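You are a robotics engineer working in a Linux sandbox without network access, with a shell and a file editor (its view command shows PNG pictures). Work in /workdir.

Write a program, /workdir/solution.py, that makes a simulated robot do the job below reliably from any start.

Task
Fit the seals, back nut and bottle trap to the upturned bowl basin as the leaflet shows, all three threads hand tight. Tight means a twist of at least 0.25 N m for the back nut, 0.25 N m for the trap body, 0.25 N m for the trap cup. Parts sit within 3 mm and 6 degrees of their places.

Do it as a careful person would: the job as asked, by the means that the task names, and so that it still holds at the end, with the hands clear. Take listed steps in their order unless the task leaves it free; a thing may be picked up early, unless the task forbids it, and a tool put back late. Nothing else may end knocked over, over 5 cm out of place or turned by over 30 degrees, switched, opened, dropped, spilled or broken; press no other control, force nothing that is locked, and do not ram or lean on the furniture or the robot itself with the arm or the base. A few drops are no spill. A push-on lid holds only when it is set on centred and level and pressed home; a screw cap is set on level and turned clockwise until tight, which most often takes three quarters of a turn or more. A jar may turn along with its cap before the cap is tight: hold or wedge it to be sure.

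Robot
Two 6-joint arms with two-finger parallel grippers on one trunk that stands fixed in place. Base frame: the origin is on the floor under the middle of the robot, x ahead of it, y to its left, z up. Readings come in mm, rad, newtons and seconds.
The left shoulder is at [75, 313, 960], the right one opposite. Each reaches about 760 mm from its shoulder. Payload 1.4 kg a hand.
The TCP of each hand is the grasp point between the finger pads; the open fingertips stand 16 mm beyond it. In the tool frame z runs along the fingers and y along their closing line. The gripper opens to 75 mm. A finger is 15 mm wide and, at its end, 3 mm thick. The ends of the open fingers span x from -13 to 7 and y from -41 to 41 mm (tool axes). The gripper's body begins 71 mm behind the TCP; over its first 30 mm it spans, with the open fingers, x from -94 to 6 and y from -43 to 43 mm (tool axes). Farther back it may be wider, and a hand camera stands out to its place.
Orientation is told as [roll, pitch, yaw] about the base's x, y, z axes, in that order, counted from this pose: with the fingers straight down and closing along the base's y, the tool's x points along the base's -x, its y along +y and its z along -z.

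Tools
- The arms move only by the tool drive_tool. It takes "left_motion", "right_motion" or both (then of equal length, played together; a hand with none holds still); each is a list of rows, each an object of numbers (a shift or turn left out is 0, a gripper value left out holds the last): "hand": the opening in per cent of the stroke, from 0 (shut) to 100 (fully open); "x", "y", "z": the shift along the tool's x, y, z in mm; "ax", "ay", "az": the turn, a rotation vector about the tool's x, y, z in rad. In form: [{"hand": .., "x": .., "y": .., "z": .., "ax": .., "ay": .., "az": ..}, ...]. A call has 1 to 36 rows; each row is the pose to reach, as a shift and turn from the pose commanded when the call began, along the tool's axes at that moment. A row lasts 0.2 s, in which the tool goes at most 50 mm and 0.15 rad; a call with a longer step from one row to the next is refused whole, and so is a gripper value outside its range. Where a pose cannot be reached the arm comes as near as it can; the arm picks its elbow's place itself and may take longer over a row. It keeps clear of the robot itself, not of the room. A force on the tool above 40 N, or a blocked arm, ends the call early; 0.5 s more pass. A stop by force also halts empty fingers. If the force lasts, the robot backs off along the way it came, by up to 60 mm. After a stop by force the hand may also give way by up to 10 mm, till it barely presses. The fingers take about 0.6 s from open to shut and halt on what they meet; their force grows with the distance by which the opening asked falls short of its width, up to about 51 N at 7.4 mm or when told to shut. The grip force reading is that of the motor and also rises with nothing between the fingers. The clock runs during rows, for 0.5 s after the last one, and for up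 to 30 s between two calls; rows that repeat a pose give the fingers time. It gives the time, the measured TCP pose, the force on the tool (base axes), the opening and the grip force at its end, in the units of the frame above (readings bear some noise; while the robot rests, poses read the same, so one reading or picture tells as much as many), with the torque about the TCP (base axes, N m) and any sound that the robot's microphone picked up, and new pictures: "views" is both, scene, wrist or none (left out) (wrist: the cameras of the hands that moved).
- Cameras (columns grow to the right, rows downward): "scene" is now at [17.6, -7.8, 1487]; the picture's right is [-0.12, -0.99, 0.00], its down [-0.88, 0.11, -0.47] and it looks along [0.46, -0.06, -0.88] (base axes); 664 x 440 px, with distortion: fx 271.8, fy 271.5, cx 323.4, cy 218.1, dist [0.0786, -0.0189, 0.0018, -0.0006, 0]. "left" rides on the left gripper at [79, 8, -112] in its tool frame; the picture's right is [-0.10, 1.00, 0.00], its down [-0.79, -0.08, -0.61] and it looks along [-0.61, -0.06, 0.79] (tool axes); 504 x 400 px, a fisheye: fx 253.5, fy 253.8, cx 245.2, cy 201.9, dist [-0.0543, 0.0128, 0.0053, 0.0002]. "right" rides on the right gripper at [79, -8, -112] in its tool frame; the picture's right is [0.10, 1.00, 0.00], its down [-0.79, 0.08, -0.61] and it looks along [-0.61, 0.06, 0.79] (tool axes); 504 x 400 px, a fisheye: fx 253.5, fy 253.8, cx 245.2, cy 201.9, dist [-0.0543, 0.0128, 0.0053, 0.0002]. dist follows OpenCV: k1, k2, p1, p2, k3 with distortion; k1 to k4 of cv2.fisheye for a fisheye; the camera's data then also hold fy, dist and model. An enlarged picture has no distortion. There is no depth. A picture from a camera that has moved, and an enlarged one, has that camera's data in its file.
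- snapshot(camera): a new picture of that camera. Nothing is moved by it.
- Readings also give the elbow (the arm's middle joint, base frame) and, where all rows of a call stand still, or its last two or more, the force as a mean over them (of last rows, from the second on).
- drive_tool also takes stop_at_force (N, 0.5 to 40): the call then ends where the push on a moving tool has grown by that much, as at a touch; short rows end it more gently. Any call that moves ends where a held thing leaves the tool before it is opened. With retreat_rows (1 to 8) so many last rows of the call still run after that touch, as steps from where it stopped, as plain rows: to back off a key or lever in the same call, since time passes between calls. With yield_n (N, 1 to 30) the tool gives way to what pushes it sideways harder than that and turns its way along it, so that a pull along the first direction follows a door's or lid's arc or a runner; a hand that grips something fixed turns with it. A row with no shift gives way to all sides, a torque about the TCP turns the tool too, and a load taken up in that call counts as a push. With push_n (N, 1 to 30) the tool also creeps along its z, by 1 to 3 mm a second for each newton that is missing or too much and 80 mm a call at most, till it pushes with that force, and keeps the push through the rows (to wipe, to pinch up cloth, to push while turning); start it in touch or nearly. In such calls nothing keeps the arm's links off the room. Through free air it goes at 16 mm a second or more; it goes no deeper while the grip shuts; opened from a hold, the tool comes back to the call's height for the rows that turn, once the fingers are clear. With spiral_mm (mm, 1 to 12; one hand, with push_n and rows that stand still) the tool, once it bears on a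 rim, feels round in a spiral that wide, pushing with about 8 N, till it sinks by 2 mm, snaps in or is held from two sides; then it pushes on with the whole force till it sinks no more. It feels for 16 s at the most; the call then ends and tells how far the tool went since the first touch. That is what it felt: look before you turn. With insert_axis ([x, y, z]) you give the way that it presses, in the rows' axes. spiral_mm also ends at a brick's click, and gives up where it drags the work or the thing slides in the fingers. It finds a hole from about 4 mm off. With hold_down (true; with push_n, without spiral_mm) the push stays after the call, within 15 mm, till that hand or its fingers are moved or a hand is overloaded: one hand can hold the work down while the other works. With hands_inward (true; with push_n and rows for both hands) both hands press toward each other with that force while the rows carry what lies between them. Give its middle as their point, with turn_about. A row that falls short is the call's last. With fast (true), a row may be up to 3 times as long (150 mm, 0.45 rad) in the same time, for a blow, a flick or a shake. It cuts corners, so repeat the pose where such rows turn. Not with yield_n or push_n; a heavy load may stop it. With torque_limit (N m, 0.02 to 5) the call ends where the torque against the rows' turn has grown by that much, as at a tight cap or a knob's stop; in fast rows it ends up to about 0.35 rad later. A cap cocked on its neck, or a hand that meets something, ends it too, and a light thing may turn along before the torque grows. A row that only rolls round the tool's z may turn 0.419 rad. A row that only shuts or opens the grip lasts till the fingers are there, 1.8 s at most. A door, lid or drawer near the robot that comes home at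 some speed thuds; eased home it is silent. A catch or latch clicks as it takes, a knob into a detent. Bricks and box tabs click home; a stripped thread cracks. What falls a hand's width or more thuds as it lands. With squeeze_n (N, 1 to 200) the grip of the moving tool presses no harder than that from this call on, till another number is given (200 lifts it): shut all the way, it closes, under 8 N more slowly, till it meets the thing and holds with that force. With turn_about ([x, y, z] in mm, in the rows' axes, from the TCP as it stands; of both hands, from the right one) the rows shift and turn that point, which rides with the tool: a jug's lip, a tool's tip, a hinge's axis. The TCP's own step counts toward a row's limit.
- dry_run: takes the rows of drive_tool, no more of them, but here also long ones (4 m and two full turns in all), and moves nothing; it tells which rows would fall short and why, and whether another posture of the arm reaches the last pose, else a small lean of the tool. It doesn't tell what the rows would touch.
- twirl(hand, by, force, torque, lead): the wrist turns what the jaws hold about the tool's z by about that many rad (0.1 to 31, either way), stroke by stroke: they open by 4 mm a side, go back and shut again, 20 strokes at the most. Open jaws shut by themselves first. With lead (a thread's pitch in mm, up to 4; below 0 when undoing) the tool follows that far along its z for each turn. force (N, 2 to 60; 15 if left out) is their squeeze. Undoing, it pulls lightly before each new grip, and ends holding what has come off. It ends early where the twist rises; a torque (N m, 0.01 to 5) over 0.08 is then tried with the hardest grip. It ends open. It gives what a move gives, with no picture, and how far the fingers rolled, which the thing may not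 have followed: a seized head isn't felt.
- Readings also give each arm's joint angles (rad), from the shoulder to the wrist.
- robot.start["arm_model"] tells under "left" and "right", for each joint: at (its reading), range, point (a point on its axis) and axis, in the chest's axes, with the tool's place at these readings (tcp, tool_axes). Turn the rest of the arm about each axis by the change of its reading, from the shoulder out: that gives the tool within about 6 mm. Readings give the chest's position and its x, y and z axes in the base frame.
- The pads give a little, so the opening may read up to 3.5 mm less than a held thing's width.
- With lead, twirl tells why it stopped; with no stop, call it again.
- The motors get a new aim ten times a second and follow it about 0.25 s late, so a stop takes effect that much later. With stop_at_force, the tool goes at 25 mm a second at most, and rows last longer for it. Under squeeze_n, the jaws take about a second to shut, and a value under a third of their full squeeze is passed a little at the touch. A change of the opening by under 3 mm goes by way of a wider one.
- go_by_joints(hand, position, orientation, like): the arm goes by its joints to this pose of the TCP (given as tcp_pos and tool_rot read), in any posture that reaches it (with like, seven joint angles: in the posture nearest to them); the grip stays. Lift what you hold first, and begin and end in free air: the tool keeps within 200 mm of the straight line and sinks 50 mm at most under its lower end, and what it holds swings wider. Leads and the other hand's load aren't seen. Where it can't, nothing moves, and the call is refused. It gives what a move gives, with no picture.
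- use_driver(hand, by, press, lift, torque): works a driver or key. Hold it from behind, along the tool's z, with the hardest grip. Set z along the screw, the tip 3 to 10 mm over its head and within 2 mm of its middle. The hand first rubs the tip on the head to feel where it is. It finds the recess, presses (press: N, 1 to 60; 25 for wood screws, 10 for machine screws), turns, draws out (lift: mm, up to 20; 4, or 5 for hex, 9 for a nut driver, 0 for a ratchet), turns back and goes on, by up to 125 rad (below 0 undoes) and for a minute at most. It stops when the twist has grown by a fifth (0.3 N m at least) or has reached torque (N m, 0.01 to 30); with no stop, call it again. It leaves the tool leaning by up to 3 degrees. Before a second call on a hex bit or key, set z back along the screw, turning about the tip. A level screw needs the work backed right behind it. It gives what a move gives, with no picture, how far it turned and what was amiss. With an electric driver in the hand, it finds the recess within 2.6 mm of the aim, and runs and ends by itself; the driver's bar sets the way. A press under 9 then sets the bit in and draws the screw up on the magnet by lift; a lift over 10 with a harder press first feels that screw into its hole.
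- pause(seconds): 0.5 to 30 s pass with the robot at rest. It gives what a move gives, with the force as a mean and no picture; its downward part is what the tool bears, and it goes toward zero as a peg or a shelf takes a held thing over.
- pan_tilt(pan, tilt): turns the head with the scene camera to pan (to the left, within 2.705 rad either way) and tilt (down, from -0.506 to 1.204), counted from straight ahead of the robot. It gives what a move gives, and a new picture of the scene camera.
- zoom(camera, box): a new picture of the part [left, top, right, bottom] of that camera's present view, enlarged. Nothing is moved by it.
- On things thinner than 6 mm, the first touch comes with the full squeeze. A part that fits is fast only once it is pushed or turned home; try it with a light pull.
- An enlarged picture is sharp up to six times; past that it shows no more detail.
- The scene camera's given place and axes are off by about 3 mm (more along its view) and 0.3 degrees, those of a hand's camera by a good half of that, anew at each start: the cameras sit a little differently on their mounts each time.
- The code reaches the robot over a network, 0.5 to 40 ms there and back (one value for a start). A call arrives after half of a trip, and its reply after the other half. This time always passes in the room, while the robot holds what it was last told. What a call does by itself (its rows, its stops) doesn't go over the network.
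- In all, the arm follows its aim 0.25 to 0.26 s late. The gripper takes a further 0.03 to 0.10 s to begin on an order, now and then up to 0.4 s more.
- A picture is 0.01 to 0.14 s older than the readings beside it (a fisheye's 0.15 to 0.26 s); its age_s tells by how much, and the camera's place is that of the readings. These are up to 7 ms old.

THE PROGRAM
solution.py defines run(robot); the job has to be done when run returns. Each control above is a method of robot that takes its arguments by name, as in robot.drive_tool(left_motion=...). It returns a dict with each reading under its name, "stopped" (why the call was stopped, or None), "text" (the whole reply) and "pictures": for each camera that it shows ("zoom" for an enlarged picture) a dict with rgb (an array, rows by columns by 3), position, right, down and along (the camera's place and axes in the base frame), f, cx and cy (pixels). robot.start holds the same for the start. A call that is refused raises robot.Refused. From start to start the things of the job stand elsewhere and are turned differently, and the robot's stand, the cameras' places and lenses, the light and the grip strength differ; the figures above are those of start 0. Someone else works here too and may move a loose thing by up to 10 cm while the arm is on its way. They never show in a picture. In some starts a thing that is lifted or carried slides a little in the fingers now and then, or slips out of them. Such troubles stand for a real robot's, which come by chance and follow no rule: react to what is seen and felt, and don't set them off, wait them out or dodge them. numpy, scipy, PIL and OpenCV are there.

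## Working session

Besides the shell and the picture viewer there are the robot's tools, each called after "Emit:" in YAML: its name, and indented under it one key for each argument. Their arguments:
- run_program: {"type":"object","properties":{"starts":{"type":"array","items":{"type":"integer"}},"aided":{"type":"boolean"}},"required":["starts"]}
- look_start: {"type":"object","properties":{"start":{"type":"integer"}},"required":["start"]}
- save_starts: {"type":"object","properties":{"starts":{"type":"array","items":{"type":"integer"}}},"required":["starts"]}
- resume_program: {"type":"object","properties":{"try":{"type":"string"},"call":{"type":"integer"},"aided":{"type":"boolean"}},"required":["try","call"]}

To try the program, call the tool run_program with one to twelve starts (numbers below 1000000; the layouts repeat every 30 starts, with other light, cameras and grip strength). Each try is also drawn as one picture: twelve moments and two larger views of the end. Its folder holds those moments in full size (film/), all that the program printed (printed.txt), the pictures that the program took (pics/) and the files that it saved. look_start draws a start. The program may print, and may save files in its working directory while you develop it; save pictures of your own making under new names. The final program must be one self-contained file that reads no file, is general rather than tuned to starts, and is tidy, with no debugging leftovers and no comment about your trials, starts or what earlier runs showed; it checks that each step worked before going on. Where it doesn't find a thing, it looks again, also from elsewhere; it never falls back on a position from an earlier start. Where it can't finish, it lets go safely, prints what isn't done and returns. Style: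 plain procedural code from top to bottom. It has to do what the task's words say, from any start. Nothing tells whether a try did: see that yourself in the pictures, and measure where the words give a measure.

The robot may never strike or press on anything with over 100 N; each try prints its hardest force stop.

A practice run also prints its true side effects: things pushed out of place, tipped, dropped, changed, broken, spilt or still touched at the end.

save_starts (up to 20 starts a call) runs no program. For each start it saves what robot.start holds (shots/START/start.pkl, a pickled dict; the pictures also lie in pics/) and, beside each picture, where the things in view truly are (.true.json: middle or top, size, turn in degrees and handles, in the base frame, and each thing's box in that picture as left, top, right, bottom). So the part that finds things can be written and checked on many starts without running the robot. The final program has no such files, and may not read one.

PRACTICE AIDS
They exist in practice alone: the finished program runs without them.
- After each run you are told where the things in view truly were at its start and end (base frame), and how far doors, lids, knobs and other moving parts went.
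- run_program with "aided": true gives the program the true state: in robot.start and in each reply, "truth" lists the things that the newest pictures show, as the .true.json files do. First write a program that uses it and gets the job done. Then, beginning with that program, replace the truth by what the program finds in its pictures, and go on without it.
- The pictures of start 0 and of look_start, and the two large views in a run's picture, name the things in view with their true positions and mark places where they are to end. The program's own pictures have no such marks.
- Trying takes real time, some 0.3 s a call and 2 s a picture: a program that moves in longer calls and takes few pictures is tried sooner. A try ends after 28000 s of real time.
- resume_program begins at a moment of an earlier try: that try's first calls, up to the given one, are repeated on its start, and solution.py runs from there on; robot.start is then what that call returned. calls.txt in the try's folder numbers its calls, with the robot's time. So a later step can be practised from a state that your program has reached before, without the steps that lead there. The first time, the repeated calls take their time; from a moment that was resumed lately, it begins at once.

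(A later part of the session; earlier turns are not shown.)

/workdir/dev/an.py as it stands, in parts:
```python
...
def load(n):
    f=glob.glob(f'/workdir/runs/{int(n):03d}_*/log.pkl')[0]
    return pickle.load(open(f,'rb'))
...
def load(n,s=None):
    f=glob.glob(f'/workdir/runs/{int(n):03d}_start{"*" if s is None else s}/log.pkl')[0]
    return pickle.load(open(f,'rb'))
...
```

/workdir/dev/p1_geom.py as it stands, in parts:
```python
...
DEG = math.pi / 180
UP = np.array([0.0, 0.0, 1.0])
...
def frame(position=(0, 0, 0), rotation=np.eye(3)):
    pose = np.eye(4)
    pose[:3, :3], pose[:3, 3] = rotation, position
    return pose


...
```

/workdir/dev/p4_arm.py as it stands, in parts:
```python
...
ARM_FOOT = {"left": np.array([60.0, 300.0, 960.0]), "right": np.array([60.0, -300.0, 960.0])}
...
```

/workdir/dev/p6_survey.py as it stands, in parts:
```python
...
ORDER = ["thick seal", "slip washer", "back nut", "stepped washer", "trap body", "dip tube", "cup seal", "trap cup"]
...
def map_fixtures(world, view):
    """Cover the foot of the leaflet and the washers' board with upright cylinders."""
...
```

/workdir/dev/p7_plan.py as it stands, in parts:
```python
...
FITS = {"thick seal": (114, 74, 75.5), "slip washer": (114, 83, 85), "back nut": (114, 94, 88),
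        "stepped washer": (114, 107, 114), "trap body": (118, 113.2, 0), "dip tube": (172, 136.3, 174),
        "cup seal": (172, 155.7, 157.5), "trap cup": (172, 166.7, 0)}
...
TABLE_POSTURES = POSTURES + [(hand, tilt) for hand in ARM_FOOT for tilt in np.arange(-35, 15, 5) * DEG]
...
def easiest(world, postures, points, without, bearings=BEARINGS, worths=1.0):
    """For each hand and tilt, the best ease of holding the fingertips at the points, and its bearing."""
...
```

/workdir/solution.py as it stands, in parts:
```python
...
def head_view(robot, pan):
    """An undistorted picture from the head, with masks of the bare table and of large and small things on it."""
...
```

View /workdir/dev/m1049.png

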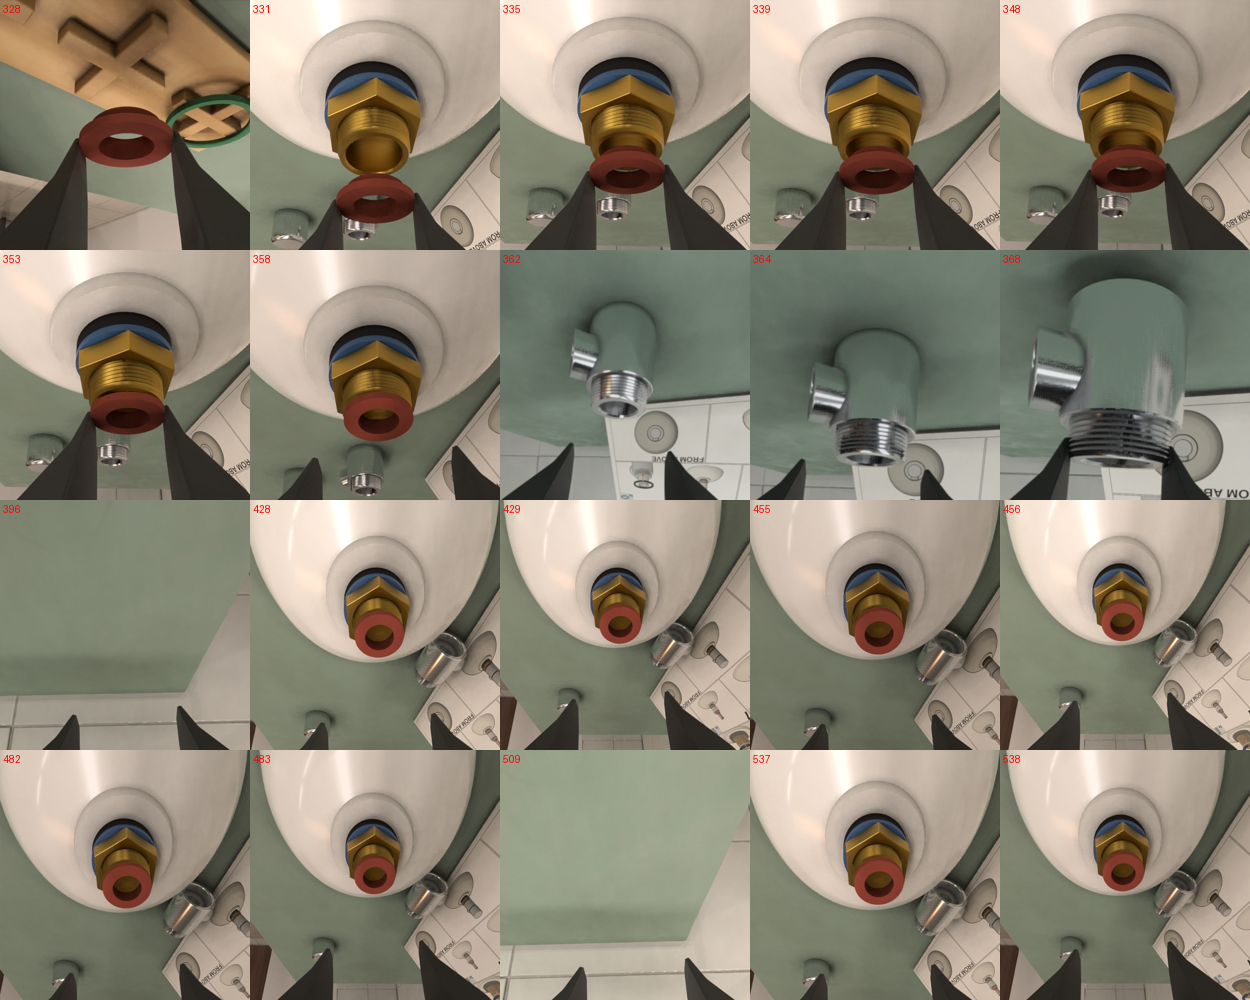

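Emit:
run_program:
  starts: [12301,23402,34504,45605,56706,67807,78909,89010,90111,101212,112314,123416]

```text
start 12301: the program ran to its end; ended at 1099 s after 581 calls; force stops 0; side effects: none; picture: runs/040_start12301/film.png
truly, at the start (base frame, mm): thick seal middle [693.0, 251.0, 729.0], turned 141.0 degrees; slip washer middle [438.0, 249.0, 742.0], turned -80.0 degrees; stepped washer middle [451.0, 175.0, 745.0], turned -80.0 degrees; dip tube middle [648.0, -455.0, 756.0], turned -11.0 degrees; cup seal middle [464.0, 102.0, 742.0], turned -80.0 degrees; back nut middle [355.0, -138.0, 731.0], turned -86.0 degrees; trap body middle [461.0, -448.0, 758.0], turned 115.0 degrees; trap cup middle [578.0, -390.0, 751.0], turned -117.0 degrees; washer board middle [451.0, 175.0, 732.0], turned -80.0 degrees; bowl basin middle [535.0, -150.0, 782.0], turned -90.0 degrees
truly, at the end (base frame, mm): thick seal middle [535.0, -151.0, 803.0], turned 101.0 degrees; slip washer middle [535.0, -151.0, 810.0], turned -86.0 degrees; stepped washer middle [534.0, -151.0, 837.0], turned -117.0 degrees; dip tube middle [535.0, -151.0, 892.0], turned 17.0 degrees; cup seal middle [534.0, -150.0, 883.0], turned -117.0 degrees; back nut middle [535.0, -150.0, 818.0], turned -80.0 degrees; trap body middle [531.0, -155.0, 864.0], turned 144.0 degrees; trap cup middle [535.0, -150.0, 911.0], turned -99.0 degrees
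The back nut is down, at a twist of 0.78 N m.
The trap body is down, at a twist of 0.66 N m.
The trap cup is down, at a twist of 0.77 N m.
All parts are seen in their seats, and all three threads were felt to be tight.

start 23402: the program ran to its end; ended at 1281 s after 703 calls; force stops 0; side effects: none; picture: runs/040_start23402/film.png
truly, at the start (base frame, mm): thick seal middle [550.0, 207.0, 729.0], turned 109.0 degrees; slip washer middle [435.0, 193.0, 742.0], turned -96.0 degrees; stepped washer middle [427.0, 118.0, 745.0], turned -96.0 degrees; dip tube middle [491.0, -416.0, 756.0], turned -31.0 degrees; cup seal middle [419.0, 43.0, 742.0], turned -96.0 degrees; back nut middle [597.0, 13.0, 731.0], turned -120.0 degrees; trap body middle [488.0, -611.0, 758.0], turned 56.0 degrees; trap cup middle [751.0, -444.0, 751.0], turned 53.0 degrees; washer board middle [427.0, 118.0, 732.0], turned -96.0 degrees
truly, at the end (base frame, mm): thick seal middle [536.0, -200.0, 803.0], turned 49.0 degrees; slip washer middle [535.0, -200.0, 810.0], turned -135.0 degrees; stepped washer middle [534.0, -200.0, 837.0], turned -137.0 degrees; dip tube middle [535.0, -200.0, 892.0], turned -3.0 degrees; cup seal middle [534.0, -200.0, 883.0], turned -128.0 degrees; back nut middle [535.0, -200.0, 818.0], turned -149.0 degrees; trap body middle [529.0, -201.0, 864.0], turned 101.0 degrees; trap cup middle [535.0, -200.0, 911.0], turned 58.0 degrees
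The back nut is down, at a twist of 0.52 N m.
Trouble at the step fit (trap body): it doesn't sit in the hand as it did.
The trap body is down, at a twist of 0.55 N m.
The trap cup is down, at a twist of 0.48 N m.
All parts are seen in their seats, and all three threads were felt to be tight.

start 34504: the program ran to its end; ended at 1223 s after 670 calls; force stops 0; side effects: none; picture: runs/040_start34504/film.png
truly, at the start (base frame, mm): thick seal middle [613.0, 222.0, 729.0], turned 76.0 degrees; slip washer middle [390.0, 255.0, 742.0], turned -53.0 degrees; stepped washer middle [436.0, 195.0, 745.0], turned -53.0 degrees; dip tube middle [546.0, -258.0, 756.0], turned 0.0 degrees; cup seal middle [481.0, 136.0, 742.0], turned -53.0 degrees; back nut middle [632.0, 125.0, 731.0], turned -50.0 degrees; trap body middle [484.0, -354.0, 758.0], turned -1.0 degrees; trap cup middle [350.0, -338.0, 751.0], turned 154.0 degrees; washer board middle [436.0, 195.0, 732.0], turned -53.0 degrees; bowl basin middle [535.0, -100.0, 782.0], turned -90.0 degrees
truly, at the end (base frame, mm): thick seal middle [535.0, -100.0, 803.0], turned 45.0 degrees; slip washer middle [535.0, -101.0, 810.0], turned -86.0 degrees; stepped washer middle [534.0, -101.0, 837.0], turned -124.0 degrees; dip tube middle [535.0, -101.0, 892.0], turned -41.0 degrees; cup seal middle [535.0, -101.0, 883.0], turned -38.0 degrees; back nut middle [535.0, -100.0, 818.0], turned -80.0 degrees; trap body middle [532.0, -95.0, 864.0], turned 24.0 degrees; trap cup middle [535.0, -100.0, 911.0], turned 179.0 degrees
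Trouble at the step fit (thick seal): it isn't where it lay.
The back nut is down, at a twist of 0.54 N m.
The trap body is down, at a twist of 0.65 N m.
The trap cup is down, at a twist of 0.60 N m.
All parts are seen in their seats, and all three threads were felt to be tight.

start 45605: the program ran to its end; ended at 1173 s after 630 calls; force stops 0; side effects: none; picture: runs/040_start45605/film.png
truly, at the start (base frame, mm): thick seal middle [631.0, 121.0, 729.0], turned -105.0 degrees; slip washer middle [482.0, 308.0, 742.0], turned -106.0 degrees; stepped washer middle [462.0, 235.0, 745.0], turned -106.0 degrees; dip tube middle [426.0, -409.0, 756.0], turned -120.0 degrees; cup seal middle [442.0, 163.0, 742.0], turned -106.0 degrees; back nut middle [695.0, 235.0, 731.0], turned -53.0 degrees; trap body middle [527.0, -301.0, 758.0], turned -174.0 degrees; trap cup middle [393.0, -306.0, 751.0], turned 68.0 degrees; bowl basin middle [535.0, -100.0, 782.0], turned -90.0 degrees; washer board middle [462.0, 235.0, 732.0], turned -106.0 degrees
truly, at the end (base frame, mm): thick seal middle [534.0, -101.0, 803.0], turned -164.0 degrees; slip washer middle [534.0, -101.0, 810.0], turned -85.0 degrees; stepped washer middle [534.0, -100.0, 837.0], turned 174.0 degrees; dip tube middle [535.0, -100.0, 892.0], turned -82.0 degrees; cup seal middle [534.0, -100.0, 883.0], turned -127.0 degrees; back nut middle [535.0, -100.0, 818.0], turned -80.0 degrees; trap body middle [536.0, -106.0, 864.0], turned -163.0 degrees; trap cup middle [535.0, -100.0, 911.0], turned 78.0 degrees
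The back nut is down, at a twist of 0.49 N m.
The trap body is down, at a twist of 0.64 N m.
The trap cup is down, at a twist of 0.56 N m.
All parts are seen in their seats, and all three threads were felt to be tight.

start 56706: the program ran to its end; ended at 1244 s after 673 calls; force stops 0; side effects: none; picture: runs/040_start56706/film.png
truly, at the start (base frame, mm): thick seal middle [647.0, 118.0, 729.0], turned 129.0 degrees; slip washer middle [467.0, 194.0, 742.0], turned -93.0 degrees; stepped washer middle [463.0, 119.0, 745.0], turned -93.0 degrees; dip tube middle [437.0, -342.0, 756.0], turned -98.0 degrees; cup seal middle [459.0, 45.0, 742.0], turned -93.0 degrees; back nut middle [562.0, 218.0, 731.0], turned 82.0 degrees; trap body middle [428.0, -545.0, 758.0], turned -10.0 degrees; trap cup middle [678.0, -361.0, 751.0], turned 64.0 degrees; washer board middle [463.0, 119.0, 732.0], turned -93.0 degrees
truly, at the end (base frame, mm): thick seal middle [584.0, -150.0, 803.0], turned 109.0 degrees; slip washer middle [585.0, -150.0, 810.0], turned -126.0 degrees; stepped washer middle [584.0, -150.0, 837.0], turned -124.0 degrees; dip tube middle [584.0, -150.0, 892.0], turned -68.0 degrees; cup seal middle [583.0, -150.0, 883.0], turned -117.0 degrees; back nut middle [584.0, -150.0, 818.0], turned 44.0 degrees; trap body middle [581.0, -145.0, 864.0], turned 30.0 degrees; trap cup middle [584.0, -150.0, 911.0], turned 87.0 degrees
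The back nut is down, at a twist of 0.46 N m.
The trap body is down, at a twist of 0.85 N m.
The trap cup is down, at a twist of 0.43 N m.
All parts are seen in their seats, and all three threads were felt to be tight.

start 67807: the program ran to its end; ended at 1196 s after 644 calls; force stops 0; side effects: none; picture: runs/040_start67807/film.png
truly, at the start (base frame, mm): thick seal middle [674.0, 320.0, 729.0], turned 10.0 degrees; slip washer middle [469.0, 308.0, 742.0], turned -86.0 degrees; stepped washer middle [473.0, 234.0, 745.0], turned -86.0 degrees; dip tube middle [364.0, -258.0, 756.0], turned 67.0 degrees; cup seal middle [478.0, 159.0, 742.0], turned -86.0 degrees; back nut middle [376.0, 229.0, 731.0], turned 11.0 degrees; trap body middle [578.0, -233.0, 758.0], turned 170.0 degrees; trap cup middle [571.0, -371.0, 751.0], turned -106.0 degrees; bowl basin middle [535.0, -50.0, 782.0], turned -90.0 degrees; washer board middle [473.0, 234.0, 732.0], turned -86.0 degrees
truly, at the end (base frame, mm): thick seal middle [533.0, -51.0, 803.0], turned -30.0 degrees; slip washer middle [534.0, -51.0, 810.0], turned -84.0 degrees; dip tube middle [534.0, -50.0, 892.0], turned 86.0 degrees; cup seal middle [533.0, -51.0, 883.0], turned -106.0 degrees; back nut middle [534.0, -50.0, 818.0], turned -21.0 degrees; trap body middle [534.0, -57.0, 864.0], turned -175.0 degrees; trap cup middle [534.0, -50.0, 911.0], turned -74.0 degrees
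The back nut is down, at a twist of 0.59 N m.
The trap body is down, at a twist of 0.76 N m.
The trap cup is down, at a twist of 0.47 N m.
All parts are seen in their seats, and all three threads were felt to be tight.

start 78909: the program ran to its end; ended at 1176 s after 616 calls; force stops 0; side effects: none; picture: runs/040_start78909/film.png
truly, at the start (base frame, mm): thick seal middle [373.0, 169.0, 729.0], turned -126.0 degrees; slip washer middle [489.0, 153.0, 742.0], turned -89.0 degrees; stepped washer middle [491.0, 78.0, 745.0], turned -89.0 degrees; dip tube middle [507.0, -568.0, 756.0], turned 143.0 degrees; cup seal middle [492.0, 3.0, 742.0], turned -89.0 degrees; back nut middle [614.0, 79.0, 731.0], turned -143.0 degrees; trap body middle [355.0, -216.0, 758.0], turned 115.0 degrees; trap cup middle [578.0, -478.0, 751.0], turned -13.0 degrees; bowl basin middle [535.0, -200.0, 782.0], turned -90.0 degrees; washer board middle [491.0, 78.0, 732.0], turned -89.0 degrees
truly, at the end (base frame, mm): thick seal middle [533.0, -201.0, 803.0], turned -177.0 degrees; slip washer middle [534.0, -200.0, 810.0], turned -135.0 degrees; stepped washer middle [534.0, -201.0, 837.0], turned -140.0 degrees; dip tube middle [535.0, -200.0, 892.0], turned -177.0 degrees; cup seal middle [535.0, -200.0, 883.0], turned -126.0 degrees; back nut middle [534.0, -200.0, 818.0], turned -146.0 degrees; trap body middle [528.0, -201.0, 864.0], turned 96.0 degrees; trap cup middle [534.0, -200.0, 911.0], turned 9.0 degrees
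Trouble at the step fit (back nut): it isn't where it lay.
The back nut is down, at a twist of 0.57 N m.
The trap body is down, at a twist of 0.74 N m.
The trap cup is down, at a twist of 0.43 N m.
All parts are seen in their seats, and all three threads were felt to be tight.

start 89010: the program ran to its end; ended at 1161 s after 619 calls; force stops 0; side effects: none; picture: runs/040_start89010/film.png
truly, at the start (base frame, mm): thick seal middle [587.0, 323.0, 729.0], turned 126.0 degrees; slip washer middle [470.0, 298.0, 742.0], turned -93.0 degrees; stepped washer middle [465.0, 223.0, 745.0], turned -93.0 degrees; dip tube middle [515.0, -248.0, 756.0], turned 88.0 degrees; cup seal middle [461.0, 148.0, 742.0], turned -93.0 degrees; back nut middle [639.0, 197.0, 731.0], turned 86.0 degrees; trap body middle [376.0, -239.0, 758.0], turned -27.0 degrees; trap cup middle [466.0, -437.0, 751.0], turned 5.0 degrees; washer board middle [465.0, 223.0, 732.0], turned -93.0 degrees; bowl basin middle [535.0, -50.0, 782.0], turned -90.0 degrees
truly, at the end (base frame, mm): thick seal middle [534.0, -50.0, 803.0], turned 85.0 degrees; slip washer middle [534.0, -51.0, 810.0], turned -85.0 degrees; stepped washer middle [534.0, -50.0, 837.0], turned -75.0 degrees; dip tube middle [534.0, -51.0, 892.0], turned 105.0 degrees; cup seal middle [535.0, -49.0, 883.0], turned -107.0 degrees; back nut middle [535.0, -50.0, 818.0], turned 41.0 degrees; trap body middle [537.0, -44.0, 864.0], turned -17.0 degrees; trap cup middle [535.0, -50.0, 911.0], turned 46.0 degrees
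The back nut is down, at a twist of 0.65 N m.
The trap body is down, at a twist of 0.61 N m.
The trap cup is down, at a twist of 0.46 N m.
All parts are seen in their seats, and all three threads were felt to be tight.

start 90111: the program ran to its end; ended at 1169 s after 610 calls; force stops 0; side effects: none; picture: runs/040_start90111/film.png
truly, at the start (base frame, mm): thick seal middle [603.0, 182.0, 729.0], turned 122.0 degrees; slip washer middle [430.0, 307.0, 742.0], turned -77.0 degrees; stepped washer middle [447.0, 234.0, 745.0], turned -77.0 degrees; dip tube middle [419.0, -545.0, 756.0], turned -176.0 degrees; cup seal middle [464.0, 161.0, 742.0], turned -77.0 degrees; back nut middle [351.0, 32.0, 731.0], turned -84.0 degrees; trap body middle [560.0, -347.0, 758.0], turned 81.0 degrees; trap cup middle [389.0, -367.0, 751.0], turned -112.0 degrees; washer board middle [447.0, 234.0, 732.0], turned -77.0 degrees; bowl basin middle [535.0, -100.0, 782.0], turned -90.0 degrees
truly, at the end (base frame, mm): thick seal middle [534.0, -101.0, 803.0], turned 131.0 degrees; slip washer middle [534.0, -101.0, 810.0], turned -86.0 degrees; stepped washer middle [534.0, -100.0, 837.0], turned -79.0 degrees; dip tube middle [535.0, -101.0, 892.0], turned -126.0 degrees; cup seal middle [534.0, -100.0, 883.0], turned -116.0 degrees; back nut middle [535.0, -100.0, 818.0], turned -140.0 degrees; trap body middle [528.0, -102.0, 864.0], turned 101.0 degrees; trap cup middle [535.0, -100.0, 911.0], turned -89.0 degrees; washer board middle [447.0, 234.0, 732.0], turned -77.0 degrees
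The back nut is down, at a twist of 0.73 N m.
The trap body is down, at a twist of 0.68 N m.
The trap cup is down, at a twist of 0.46 N m.
All parts are seen in their seats, and all three threads were felt to be tight.

start 101212: the program ran to its end; ended at 1185 s after 652 calls; force stops 0; side effects: none; picture: runs/040_start101212/film.png
truly, at the start (base frame, mm): thick seal middle [606.0, 168.0, 729.0], turned -91.0 degrees; slip washer middle [420.0, 320.0, 742.0], turned -102.0 degrees; stepped washer middle [405.0, 247.0, 745.0], turned -102.0 degrees; dip tube middle [561.0, -263.0, 756.0], turned -142.0 degrees; cup seal middle [390.0, 173.0, 742.0], turned -102.0 degrees; back nut middle [529.0, 227.0, 731.0], turned -8.0 degrees; trap body middle [481.0, -237.0, 758.0], turned 171.0 degrees; trap cup middle [461.0, -462.0, 751.0], turned 143.0 degrees; washer board middle [405.0, 247.0, 732.0], turned -102.0 degrees; bowl basin middle [535.0, -50.0, 782.0], turned -90.0 degrees
truly, at the end (base frame, mm): thick seal middle [535.0, -50.0, 803.0], turned -121.0 degrees; slip washer middle [534.0, -50.0, 810.0], turned -86.0 degrees; stepped washer middle [534.0, -49.0, 837.0], turned 178.0 degrees; dip tube middle [535.0, -50.0, 892.0], turned -116.0 degrees; cup seal middle [534.0, -50.0, 883.0], turned -110.0 degrees; back nut middle [535.0, -50.0, 818.0], turned -17.0 degrees; trap body middle [535.0, -56.0, 864.0], turned -179.0 degrees; trap cup middle [535.0, -50.0, 911.0], turned 179.0 degrees; washer board middle [405.0, 247.0, 732.0], turned -102.0 degrees
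The back nut is down, at a twist of 0.48 N m.
The trap body is down, at a twist of 0.44 N m.
The trap cup is down, at a twist of 0.72 N m.
All parts are seen in their seats, and all three threads were felt to be tight.

start 112314: the program ran to its end; ended at 1196 s after 657 calls; force stops 0; side effects: none; picture: runs/040_start112314/film.png
truly, at the start (base frame, mm): thick seal middle [639.0, 74.0, 729.0], turned 6.0 degrees; slip washer middle [395.0, 280.0, 742.0], turned -72.0 degrees; stepped washer middle [418.0, 209.0, 745.0], turned -72.0 degrees; dip tube middle [680.0, -308.0, 756.0], turned -86.0 degrees; cup seal middle [441.0, 138.0, 742.0], turned -72.0 degrees; back nut middle [545.0, 132.0, 731.0], turned -12.0 degrees; trap body middle [423.0, -328.0, 758.0], turned -140.0 degrees; trap cup middle [459.0, -477.0, 751.0], turned -65.0 degrees; washer board middle [418.0, 209.0, 732.0], turned -72.0 degrees; bowl basin middle [535.0, -100.0, 782.0], turned -90.0 degrees
truly, at the end (base frame, mm): thick seal middle [534.0, -101.0, 803.0], turned -15.0 degrees; slip washer middle [534.0, -101.0, 810.0], turned -87.0 degrees; stepped washer middle [533.0, -100.0, 837.0], turned -122.0 degrees; dip tube middle [535.0, -100.0, 892.0], turned -67.0 degrees; cup seal middle [534.0, -101.0, 883.0], turned -117.0 degrees; back nut middle [534.0, -100.0, 818.0], turned -80.0 degrees; trap body middle [539.0, -104.0, 864.0], turned -130.0 degrees; trap cup middle [534.0, -100.0, 911.0], turned -33.0 degrees; washer board middle [418.0, 209.0, 732.0], turned -72.0 degrees
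The back nut is down, at a twist of 0.66 N m.
The trap body is down, at a twist of 0.76 N m.
The trap cup is down, at a twist of 0.50 N m.
All parts are seen in their seats, and all three threads were felt to be tight.

start 123416: the program ran to its end; ended at 1147 s after 630 calls; force stops 0; side effects: none; picture: runs/040_start123416/film.png
truly, at the start (base frame, mm): thick seal middle [582.0, 129.0, 729.0], turned -167.0 degrees; slip washer middle [392.0, 269.0, 742.0], turned -69.0 degrees; stepped washer middle [419.0, 199.0, 745.0], turned -69.0 degrees; dip tube middle [490.0, -278.0, 756.0], turned 9.0 degrees; cup seal middle [446.0, 129.0, 742.0], turned -69.0 degrees; back nut middle [358.0, -158.0, 731.0], turned -65.0 degrees; trap body middle [500.0, -438.0, 758.0], turned 48.0 degrees; trap cup middle [565.0, -306.0, 751.0], turned -71.0 degrees; bowl basin middle [535.0, -100.0, 782.0], turned -90.0 degrees; washer board middle [419.0, 199.0, 732.0], turned -69.0 degrees
truly, at the end (base frame, mm): thick seal middle [534.0, -100.0, 803.0], turned -169.0 degrees; slip washer middle [534.0, -101.0, 810.0], turned -86.0 degrees; stepped washer middle [534.0, -100.0, 837.0], turned -120.0 degrees; dip tube middle [534.0, -101.0, 892.0], turned 27.0 degrees; cup seal middle [535.0, -100.0, 883.0], turned -117.0 degrees; back nut middle [534.0, -101.0, 818.0], turned -83.0 degrees; trap body middle [528.0, -99.0, 864.0], turned 79.0 degrees; trap cup middle [534.0, -101.0, 911.0], turned -62.0 degrees; washer board middle [419.0, 199.0, 732.0], turned -69.0 degrees
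The back nut is down, at a twist of 0.90 N m.
The trap body is down, at a twist of 0.49 N m.
The trap cup is down, at a twist of 0.45 N m.
All parts are seen in their seats, and all three threads were felt to be tight.
```

```bash
cd /workdir; cat > dev/tr.py <<'E'
import json,glob,sys,numpy as np
from PIL import Image, ImageDraw
rows=[]
for run in sys.argv[2:]:
    run,which=(run.split(':')+['0'])[:2]
    d=f'runs/{run}/pics/'
    seq=[]
    for f in sorted(glob.glob(d+'*.json'),key=lambda f:int(f.split('/')[-1].split('_')[0])):
        n=int(f.split('/')[-1].split('_')[0])
        if n: seq.append((n,f,json.load(open(f))['position'][2]<1300))
    cuts=[i for i in range(1,len(seq)) if seq[i-1][2] and not seq[i][2]]
    i=cuts[int(which)]
    before=[s for s in seq[:i] if s[2]][-4:]; after=[s for s in seq[i:] if s[2]][:1]
    rows.append([(run,s) for s in before+after])
o=Image.new('RGB',(1250,250*len(rows)))
for r,row in enumerate(rows):
    for c,(run,(n,f,_)) in enumerate(row):
        im=Image.open(f[:-5]+'.png').convert('RGB').resize((250,250)).rotate(180); ImageDraw.Draw(im).text((3,3),f'{run[9:]} {n}',fill=(255,0,0)); o.paste(im,(250*c,250*r))
o.save(sys.argv[1])
E
python3 dev/tr.py dev/tr1.png 040_start23402 037_start1020 037_start1021:1 038_start1038 038_start1039:1
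```

```text
(no output)
```

View /workdir/dev/tr1.png

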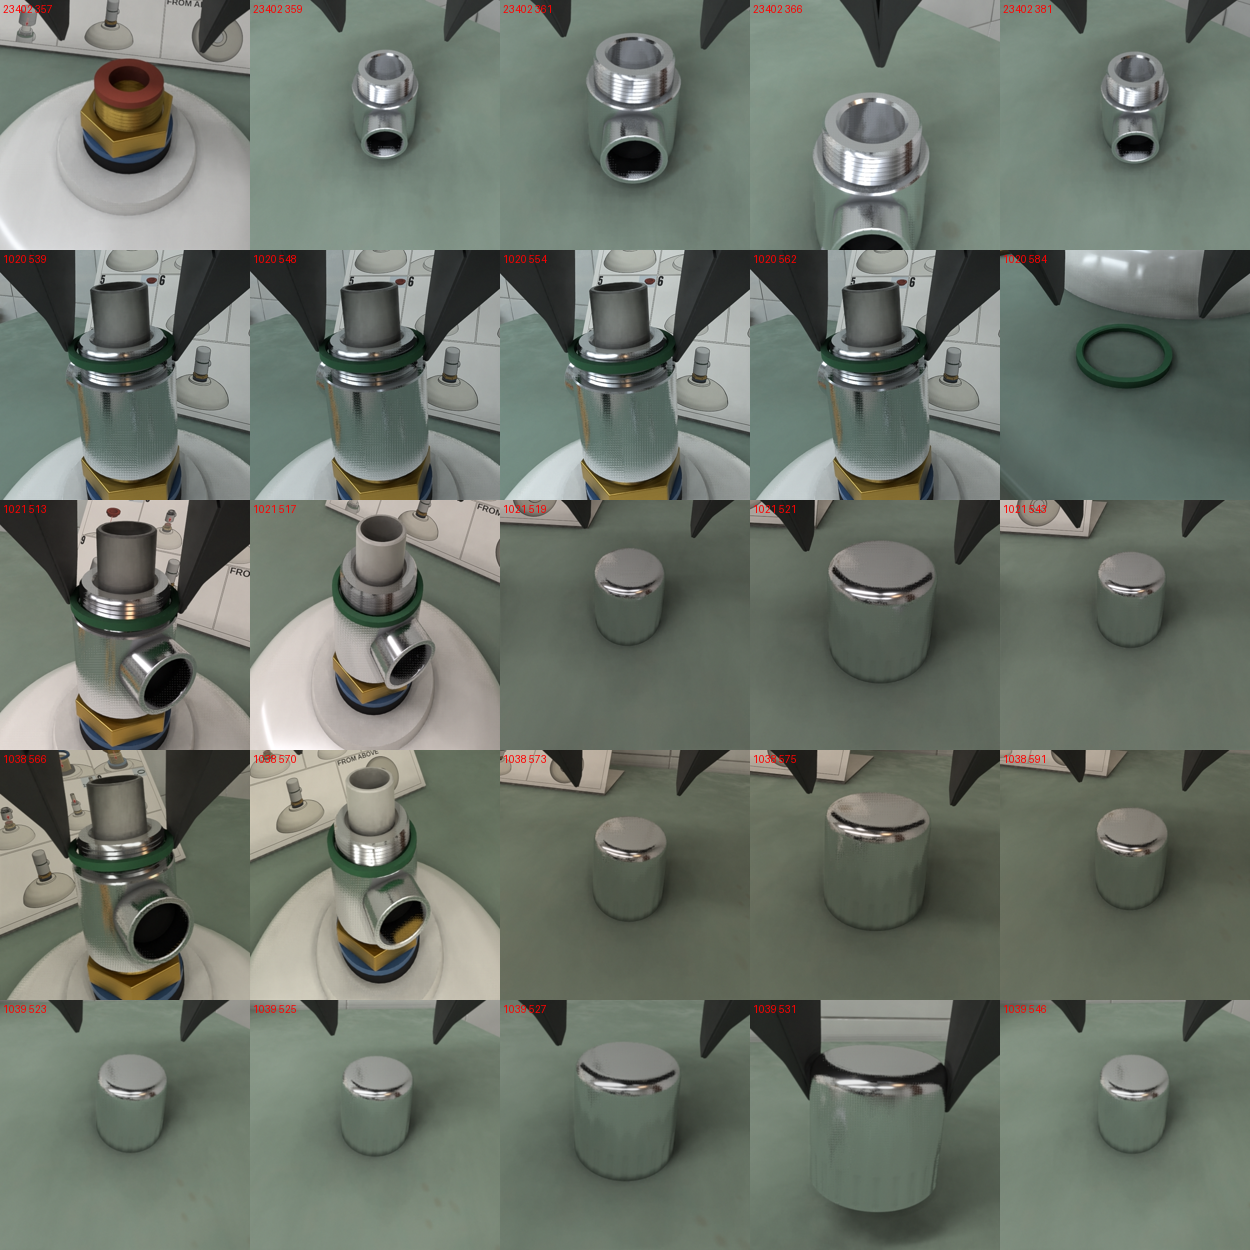

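```bash
cd /workdir; mkdir -p dev/bak24 && cp dev/p[0-9]_*.py solution.py dev/bak24/; sed -n 55,126p dev/p2_shapes.py; cat dev/p4_arm.py | head -14; cat dev/rec.py; tail -40 dev/w8.py
```

```text
    """The outlines of both fingers as a shape that can be located."""
    creases = []
    for side in (-1, 1):
        corners = (FINGER_OUTLINE + [-0.7, opening / 2, 0.2]) * [1, side, 1]
        for index, (start, end) in enumerate(zip(corners, corners[1:])):
            faces = [1, 0, 0, 0, side * (index < 4), 0.3] if index < 5 else [0, -side, 0, -1, 0, 0.5]
            count = 0 if index == 5 else 12 if index == 4 else int(length(end - start))
            creases += [np.r_[point, unit(end - start), faces, 1] for point in np.linspace(start, end, count)]
    creases = np.array(creases)
    return {"tint": "black", "flats": 0.0, "section": np.zeros((1, 1), bool), "flanks": np.zeros((0, 5)),
            "creases": np.split(creases[:, :12], 4, axis=1) + [creases[:, 12]]}


def ring(tint, inner, outer, height):
    return lathe(tint, [(inner, 0, 1, 0), (outer, 0, 1, 1), (outer, height, 1, 0), (inner, height, 1, 0)])


def upside_down(shape):
    return {**shape, "lie": frame(UP * shape["height"], turn(x=math.pi))}


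def on_its_side(shape, handle):
    """A shape laid with its top toward y, over an origin that is handle (mm) from its foot."""
    return {**shape, "lie": frame((0, -handle, shape["radius"]), turn(x=-math.pi / 2)), "round": False,
            "height": 2 * shape["radius"], "radius": math.hypot(handle, shape["radius"])}


DOME = np.array([(118.0, 0.0), (114.9, 7.6), (112.9, 15.1), (111.1, 22.4), (108.7, 29.5), (104.9, 36.1),
                 (99.9, 42.0), (94.3, 47.2), (88.3, 51.8), (82.1, 55.8), (75.8, 59.2), (69.2, 61.9),
                 (62.6, 64.0), (56.0, 65.3), (49.3, 65.8), (42.6, 65.6)])
BOSS_TOP, TAIL_TOP = 74.0, 114.0
BASIN = [
    (lathe("white", [(0, 0, 0, 0)] + [(r, z, -1, 0.4) for r, z in DOME] + [(0, 64, 0, 0)]), frame()),
    (lathe("plain", [(0, 0, 0, 0), (45.0, 0, 0.5, 0), (43.15, 6.3, 0.5, 0), (0, 6.3, 0, 0)]), frame(UP * 67.7)),
    (lathe("brass", [(16.25, 0, 0, 0), (20.78, 0, 1, 1), (20.78, 37.9, 0.5, 0), (19.6, 40, 1, 0),
                     (17.2, 40, 0, 0), (16.25, 39, 1, 0)]), frame(UP * BOSS_TOP))]

SHAPES = {
    "thick seal": lathe("black", [(21.3, 0.2, 1, 0), (28.5, 0.2, 1, 1), (28.5, 8.9, 0.5, 0), (22.3, 8.9, -1, 0),
                                  (21.3, 7.9, 0.5, 0)]),
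    "slip washer": ring("blue", 22.05, 28.5, 4.0),
    "back nut": lathe("brass", [(21.55, 0, 1, 0), (29.4, 0, 0, 0), (29.4, 11.5, 0, 0), (21.55, 11.5, 1, 0)], 25.5),
    "stepped washer": lathe("red", [(12.05, 0, 1, 0), (14.9, 0, 1, 1), (14.9, 6.9, 0, 0), (20.5, 6.9, 1, 1),
                                    (20.5, 10.9, 1, 0), (12.05, 10.9, 1, 0)]),
    "trap body": lathe("plain", [(21, 0, 0, 0), (27.5, 0, 1, 1), (27.5, 48.9, 1, 0), (22.9, 49.4, 0, 1),
                                 (22.9, 64.5, -1, 0), (21.65, 65.7, 1, 0), (16.7, 65.7, 1, 0), (15.2, 64.2, 1, 0),
                                 (15.2, 20, 0, 0), (21, 20, 0, 0)]),
    "dip tube": lathe("plain", [(12, 0, 0, 0), (14.5, 0, 1, 1), (14.5, 61, -1, 0), (13.5, 62, -1, 0), (12, 62, 1, 0)]),
    "cup seal": ring("green", 24.1, 27.5, 3.9),
    "trap cup": lathe("plain", [(24, 0, 0, 0), (28.7, 0, 1, 1), (28.5, 47.5, 0, 0), (28.3, 48.8, -1, 0),
                                (27.1, 51, -1, 0), (24.9, 52.3, -1, 0), (0, 52.5, 0, 0), (0, 50, 0, 0),
                                (24, 50, 0, 0)])}
SHAPES.update({"trap body on its side": on_its_side(SHAPES["trap body"], 62),
               "trap body upside down": upside_down(SHAPES["trap body"]),
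               "dip tube on its side": on_its_side(SHAPES["dip tube"], 35),
               "trap cup on its side": on_its_side(SHAPES["trap cup"], 32),
               "trap cup upside down": upside_down(SHAPES["trap cup"])})


def forms_of(part):
    """The names of the ways in which a part may lie on the table, upright first."""
    return [name for name in SHAPES if name.startswith(part)]


def part_of(form):
    return next(name for name in SHAPES if form.startswith(name))


def middle_of(form):
    return apply(SHAPES[form]["lie"], UP * SHAPES[part_of(form)]["height"] / 2)


# ---------------------------------------------------------------- the arms

ARM_FOOT = {"left": np.array([60.0, 300.0, 960.0]), "right": np.array([60.0, -300.0, 960.0])}
SHOULDER, UPPER_ARM, FOREARM, WRIST, HAND = 20.0, 264.0, np.array([245.0, 0, 60]), 74.0, np.array([44.0, 0, 166.3])
JOINT_LOW = np.array([-2.58, -1.53, 0.03, -1.53, 0.03, -2.05])
JOINT_HIGH = np.array([2.58, 2.05, 3.05, 1.53, 3.10, 2.05])
FINGERS_DOWN = np.diag([-1.0, 1.0, -1.0])
LINK_MASS = np.array([0.0, 1.2, 0.9, 0.45, 0.35, 0.75])
MEAN_TORQUES = np.array([0.0, 9.5, 4.7, 0.5, 0.0, 0.0])


def chain(hand, joints):
    """The tool's pose, and a point and an axis for each of the six joints."""
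    a = turn(z=joints[0])

import pickle, time, os
np.set_printoptions(suppress=True,linewidth=250,formatter={"float":lambda v:"%.2f"%v})
LOG=[]; TRUTH={}; NOTES=[]; SAID=[]; CLOCK=[0.0]
def light(r):
    return {k:v for k,v in r.items() if k!='pictures'}
class Rec:
    def __init__(s,robot):
        s.r=robot; s.start=robot.start; s.Refused=robot.Refused; LOG.append(('start',{},robot.start,None)); s.see(robot.start)
    def see(s,r):
        for t in r.get('truth',[]): TRUTH[t['name']]=dict(t,call=len(LOG))
        CLOCK[0]=r.get('t',CLOCK[0])
    def __getattr__(s,n):
        f=getattr(s.r,n)
        def g(**k):
            r=f(**k); s.see(r); LOG.append((n,k,light(r) if k.get('camera') in('left','right') else r,dict(tag=None))); return r
        return g
def truth(n):
    if n is None:
        t=TRUTH.get('bowl basin'); return t and (t['centre'][:2],t['yaw'])
    t=TRUTH.get(n); return t and f"T{t['centre'][:2]} z{t['foot_top_z'][0]-725:.0f} yaw{t['yaw']:.0f} tilt{t['tilt']}"+('' if t['call']>=len(LOG)-1 else ' old')
def note(kind,arm=None,**k):
    if kind=='start': return
    if arm: k.update(tool=tool_now(arm),hand=arm['hand'],opening=arm['opening'],read=arm['read'],terms=arm['terms'],mount=arm['mount'])
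    NOTES.append(dict(k,kind=kind,call=len(LOG)-1))
def say(*a):
    SAID.append(f"{CLOCK[0]:.0f}s c{len(LOG)-1} n{len(NOTES)-1} "+' '.join('%.2f'%x if isinstance(x,(float,np.floating)) else str(x) for x in a))
def dump():
    open('trace.txt','w').write('\n'.join(SAID)+f'\ncpu {time.process_time():.0f}\n')
    pickle.dump(LOG,open('log.pkl','wb')); pickle.dump(NOTES,open('notes.pkl','wb'))
job=run
def run(robot):
    try: job(Rec(robot))
    finally: dump()
cv2.setNumThreads(1)
import ctypes
    for _n in ('scipy_openblas_set_num_threads64_','scipy_openblas_set_num_threads','openblas_set_num_threads','openblas_set_num_threads64_'):
        try: getattr(ctypes.CDLL(_l),_n)(1)
        except Exception: pass
from w7 import *
for run,s,idx in (('027','190',[2,4,6]),('019','190',[2,4,6]),('019','209',None)):
    N=notes(run,s)
    if idx is None: idx=[i for i,n in enumerate(N) if n['kind']=='stack' and n['q']<.45][:1]
    for i in idx:
        n=N[i]; G=stack_group({'fitted':n['fitted']}); B=[({'tint':'plain','opening':n['opening']},n['tool'])]
        seen=n['guess']; o=[]
        for w,sl in ((40,6),(16,8),(16,8)):
            t=time.time(); seen,q,F=locate(n['pic'],G,seen,w,sl*DEG,B,4*DEG); o.append((round(float(q),2),round(time.time()-t)))
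        g=gap(n['guess'],seen); print(run,s,i,g[:3],np.degrees(g[3:]),o,flush=True)
```

```bash
cd /workdir; cat > dev/x1.py <<'E'
import sys,json,glob,numpy as np,cv2
sys.path.insert(0,'/workdir/dev/bak24')
from solution import *
from PIL import Image
d='/workdir/runs/039_start1049/pics/'
def load(f):
    j=json.load(open(f[:-4]+'.json')); j={k:(np.array(v) if isinstance(v,list) else v) for k,v in j.items()}
    j['rgb']=np.array(Image.open(f).convert('RGB')); j.setdefault('f',j.get('fx')); return j
class R:
    def __init__(s,f): s.f=f
    def pan_tilt(s,**k): return {'pictures':{'scene':load(s.f)}}
fs=sorted(glob.glob(d+'*_scene.png'))
f=[x for x in fs if int(x.split('/')[-1][:3])>368][0]
v=head_view(R(f),0)
im=v['rgb'].copy().astype(float)
o=im.copy()
o[v['large']>0]=o[v['large']>0]*0.6+np.array([0,0,255])*0.4
o[v['small']>0]=o[v['small']>0]*0.5+np.array([255,0,0])*0.5
Image.fromarray(np.uint8(np.hstack([im,o]))).save('/workdir/dev/x1.png')
E
python3 dev/x1.py
```

```text
(no output)
```

View /workdir/dev/x1.png

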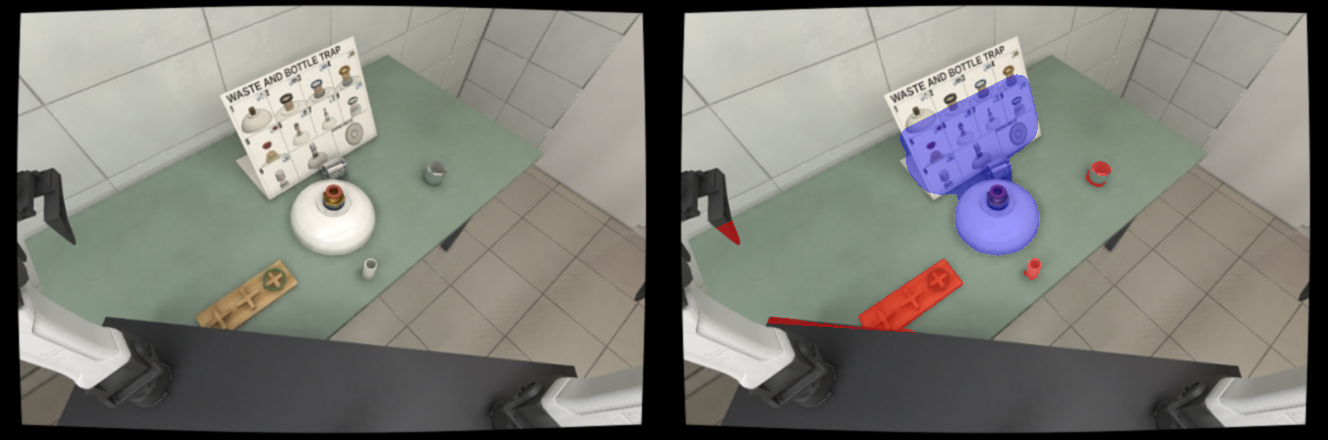

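```bash
cd /workdir; cat > dev/x2.py <<'E'
exec(open('/workdir/dev/x1.py').read().split("f=[x for")[0])
np.set_printoptions(suppress=True,precision=1,linewidth=200)
v=head_view(R(fs[1]),0)
arms={h:{'hand':h,'terms':np.zeros(15),'opening':75} for h in ARM_FOOT}
world={'arms':arms,'basin':frame((519,25,725)),'fitted':{n:frame(UP*FITS[n][1]) for n in ORDER[:4]},'loose':{},'board':np.zeros((0,4)),'shunned':None,'view':v}
map_fixtures(world,v); print(world['fixtures'][:,:2].T)
mid=np.array([675,35,725.])
for tips in (14,25,35):
  for label,bs in (('ends',np.array([19,27,36,45,53])),('across',np.array([-71,-63,-54,-45,-37,109,126,143]))):
    f=easiest(world,TABLE_POSTURES,[mid+UP*tips,mid+UP*90],[],bs*DEG)
    b=sorted(f.items(),key=lambda kv:-kv[1][0])[:3]
    print(tips,label,[(k[0],round(k[1]/DEG),round(float(e),2),round(be/DEG)) for k,(e,be) in b])
E
python3 dev/x2.py; ls dev/*.py -t | head -12; grep -l "drop" dev/*.py
```

```text
[[819.3 762.  680.8 652.8 629.1 616.5 611.1 619.8 665.1 689.6 710.7 724.3 730.  739.8 774.6 802.1 825.9 859.6]
 [384.6 352.8 320.2 293.9 268.5 244.3 220.6 197.3 174.4 150.2 125.4 100.1  74.6  48.8  21.3  -6.6 -34.9 -64.8]]
14 ends [('right', 55, -0.62, 53), ('right', 52, -0.71, 45), ('right', 58, -0.72, 53)]
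14 across [('left', 55, -0.62, -45), ('left', 52, -0.68, -45), ('left', 45, -0.69, -37)]
25 ends [('right', 55, -0.23, 53), ('right', 58, -0.27, 53), ('right', 60, -0.32, 53)]
25 across [('left', 60, -0.41, -45), ('left', 58, -0.42, -45), ('left', 63, -0.42, -45)]
35 ends [('right', 55, -0.12, 53), ('right', 58, -0.18, 53), ('right', 60, -0.25, 53)]
35 across [('left', 60, -0.41, -45), ('left', 58, -0.42, -45), ('left', 63, -0.42, -45)]
dev/x2.py
dev/x1.py
dev/tr.py
dev/stub.py
dev/p3_vision.py
dev/p8_job.py
dev/p1_geom.py
dev/p4_arm.py
dev/p6_survey.py
dev/p7_plan.py
dev/p2_shapes.py
dev/p5_motion.py
dev/e13.py
```

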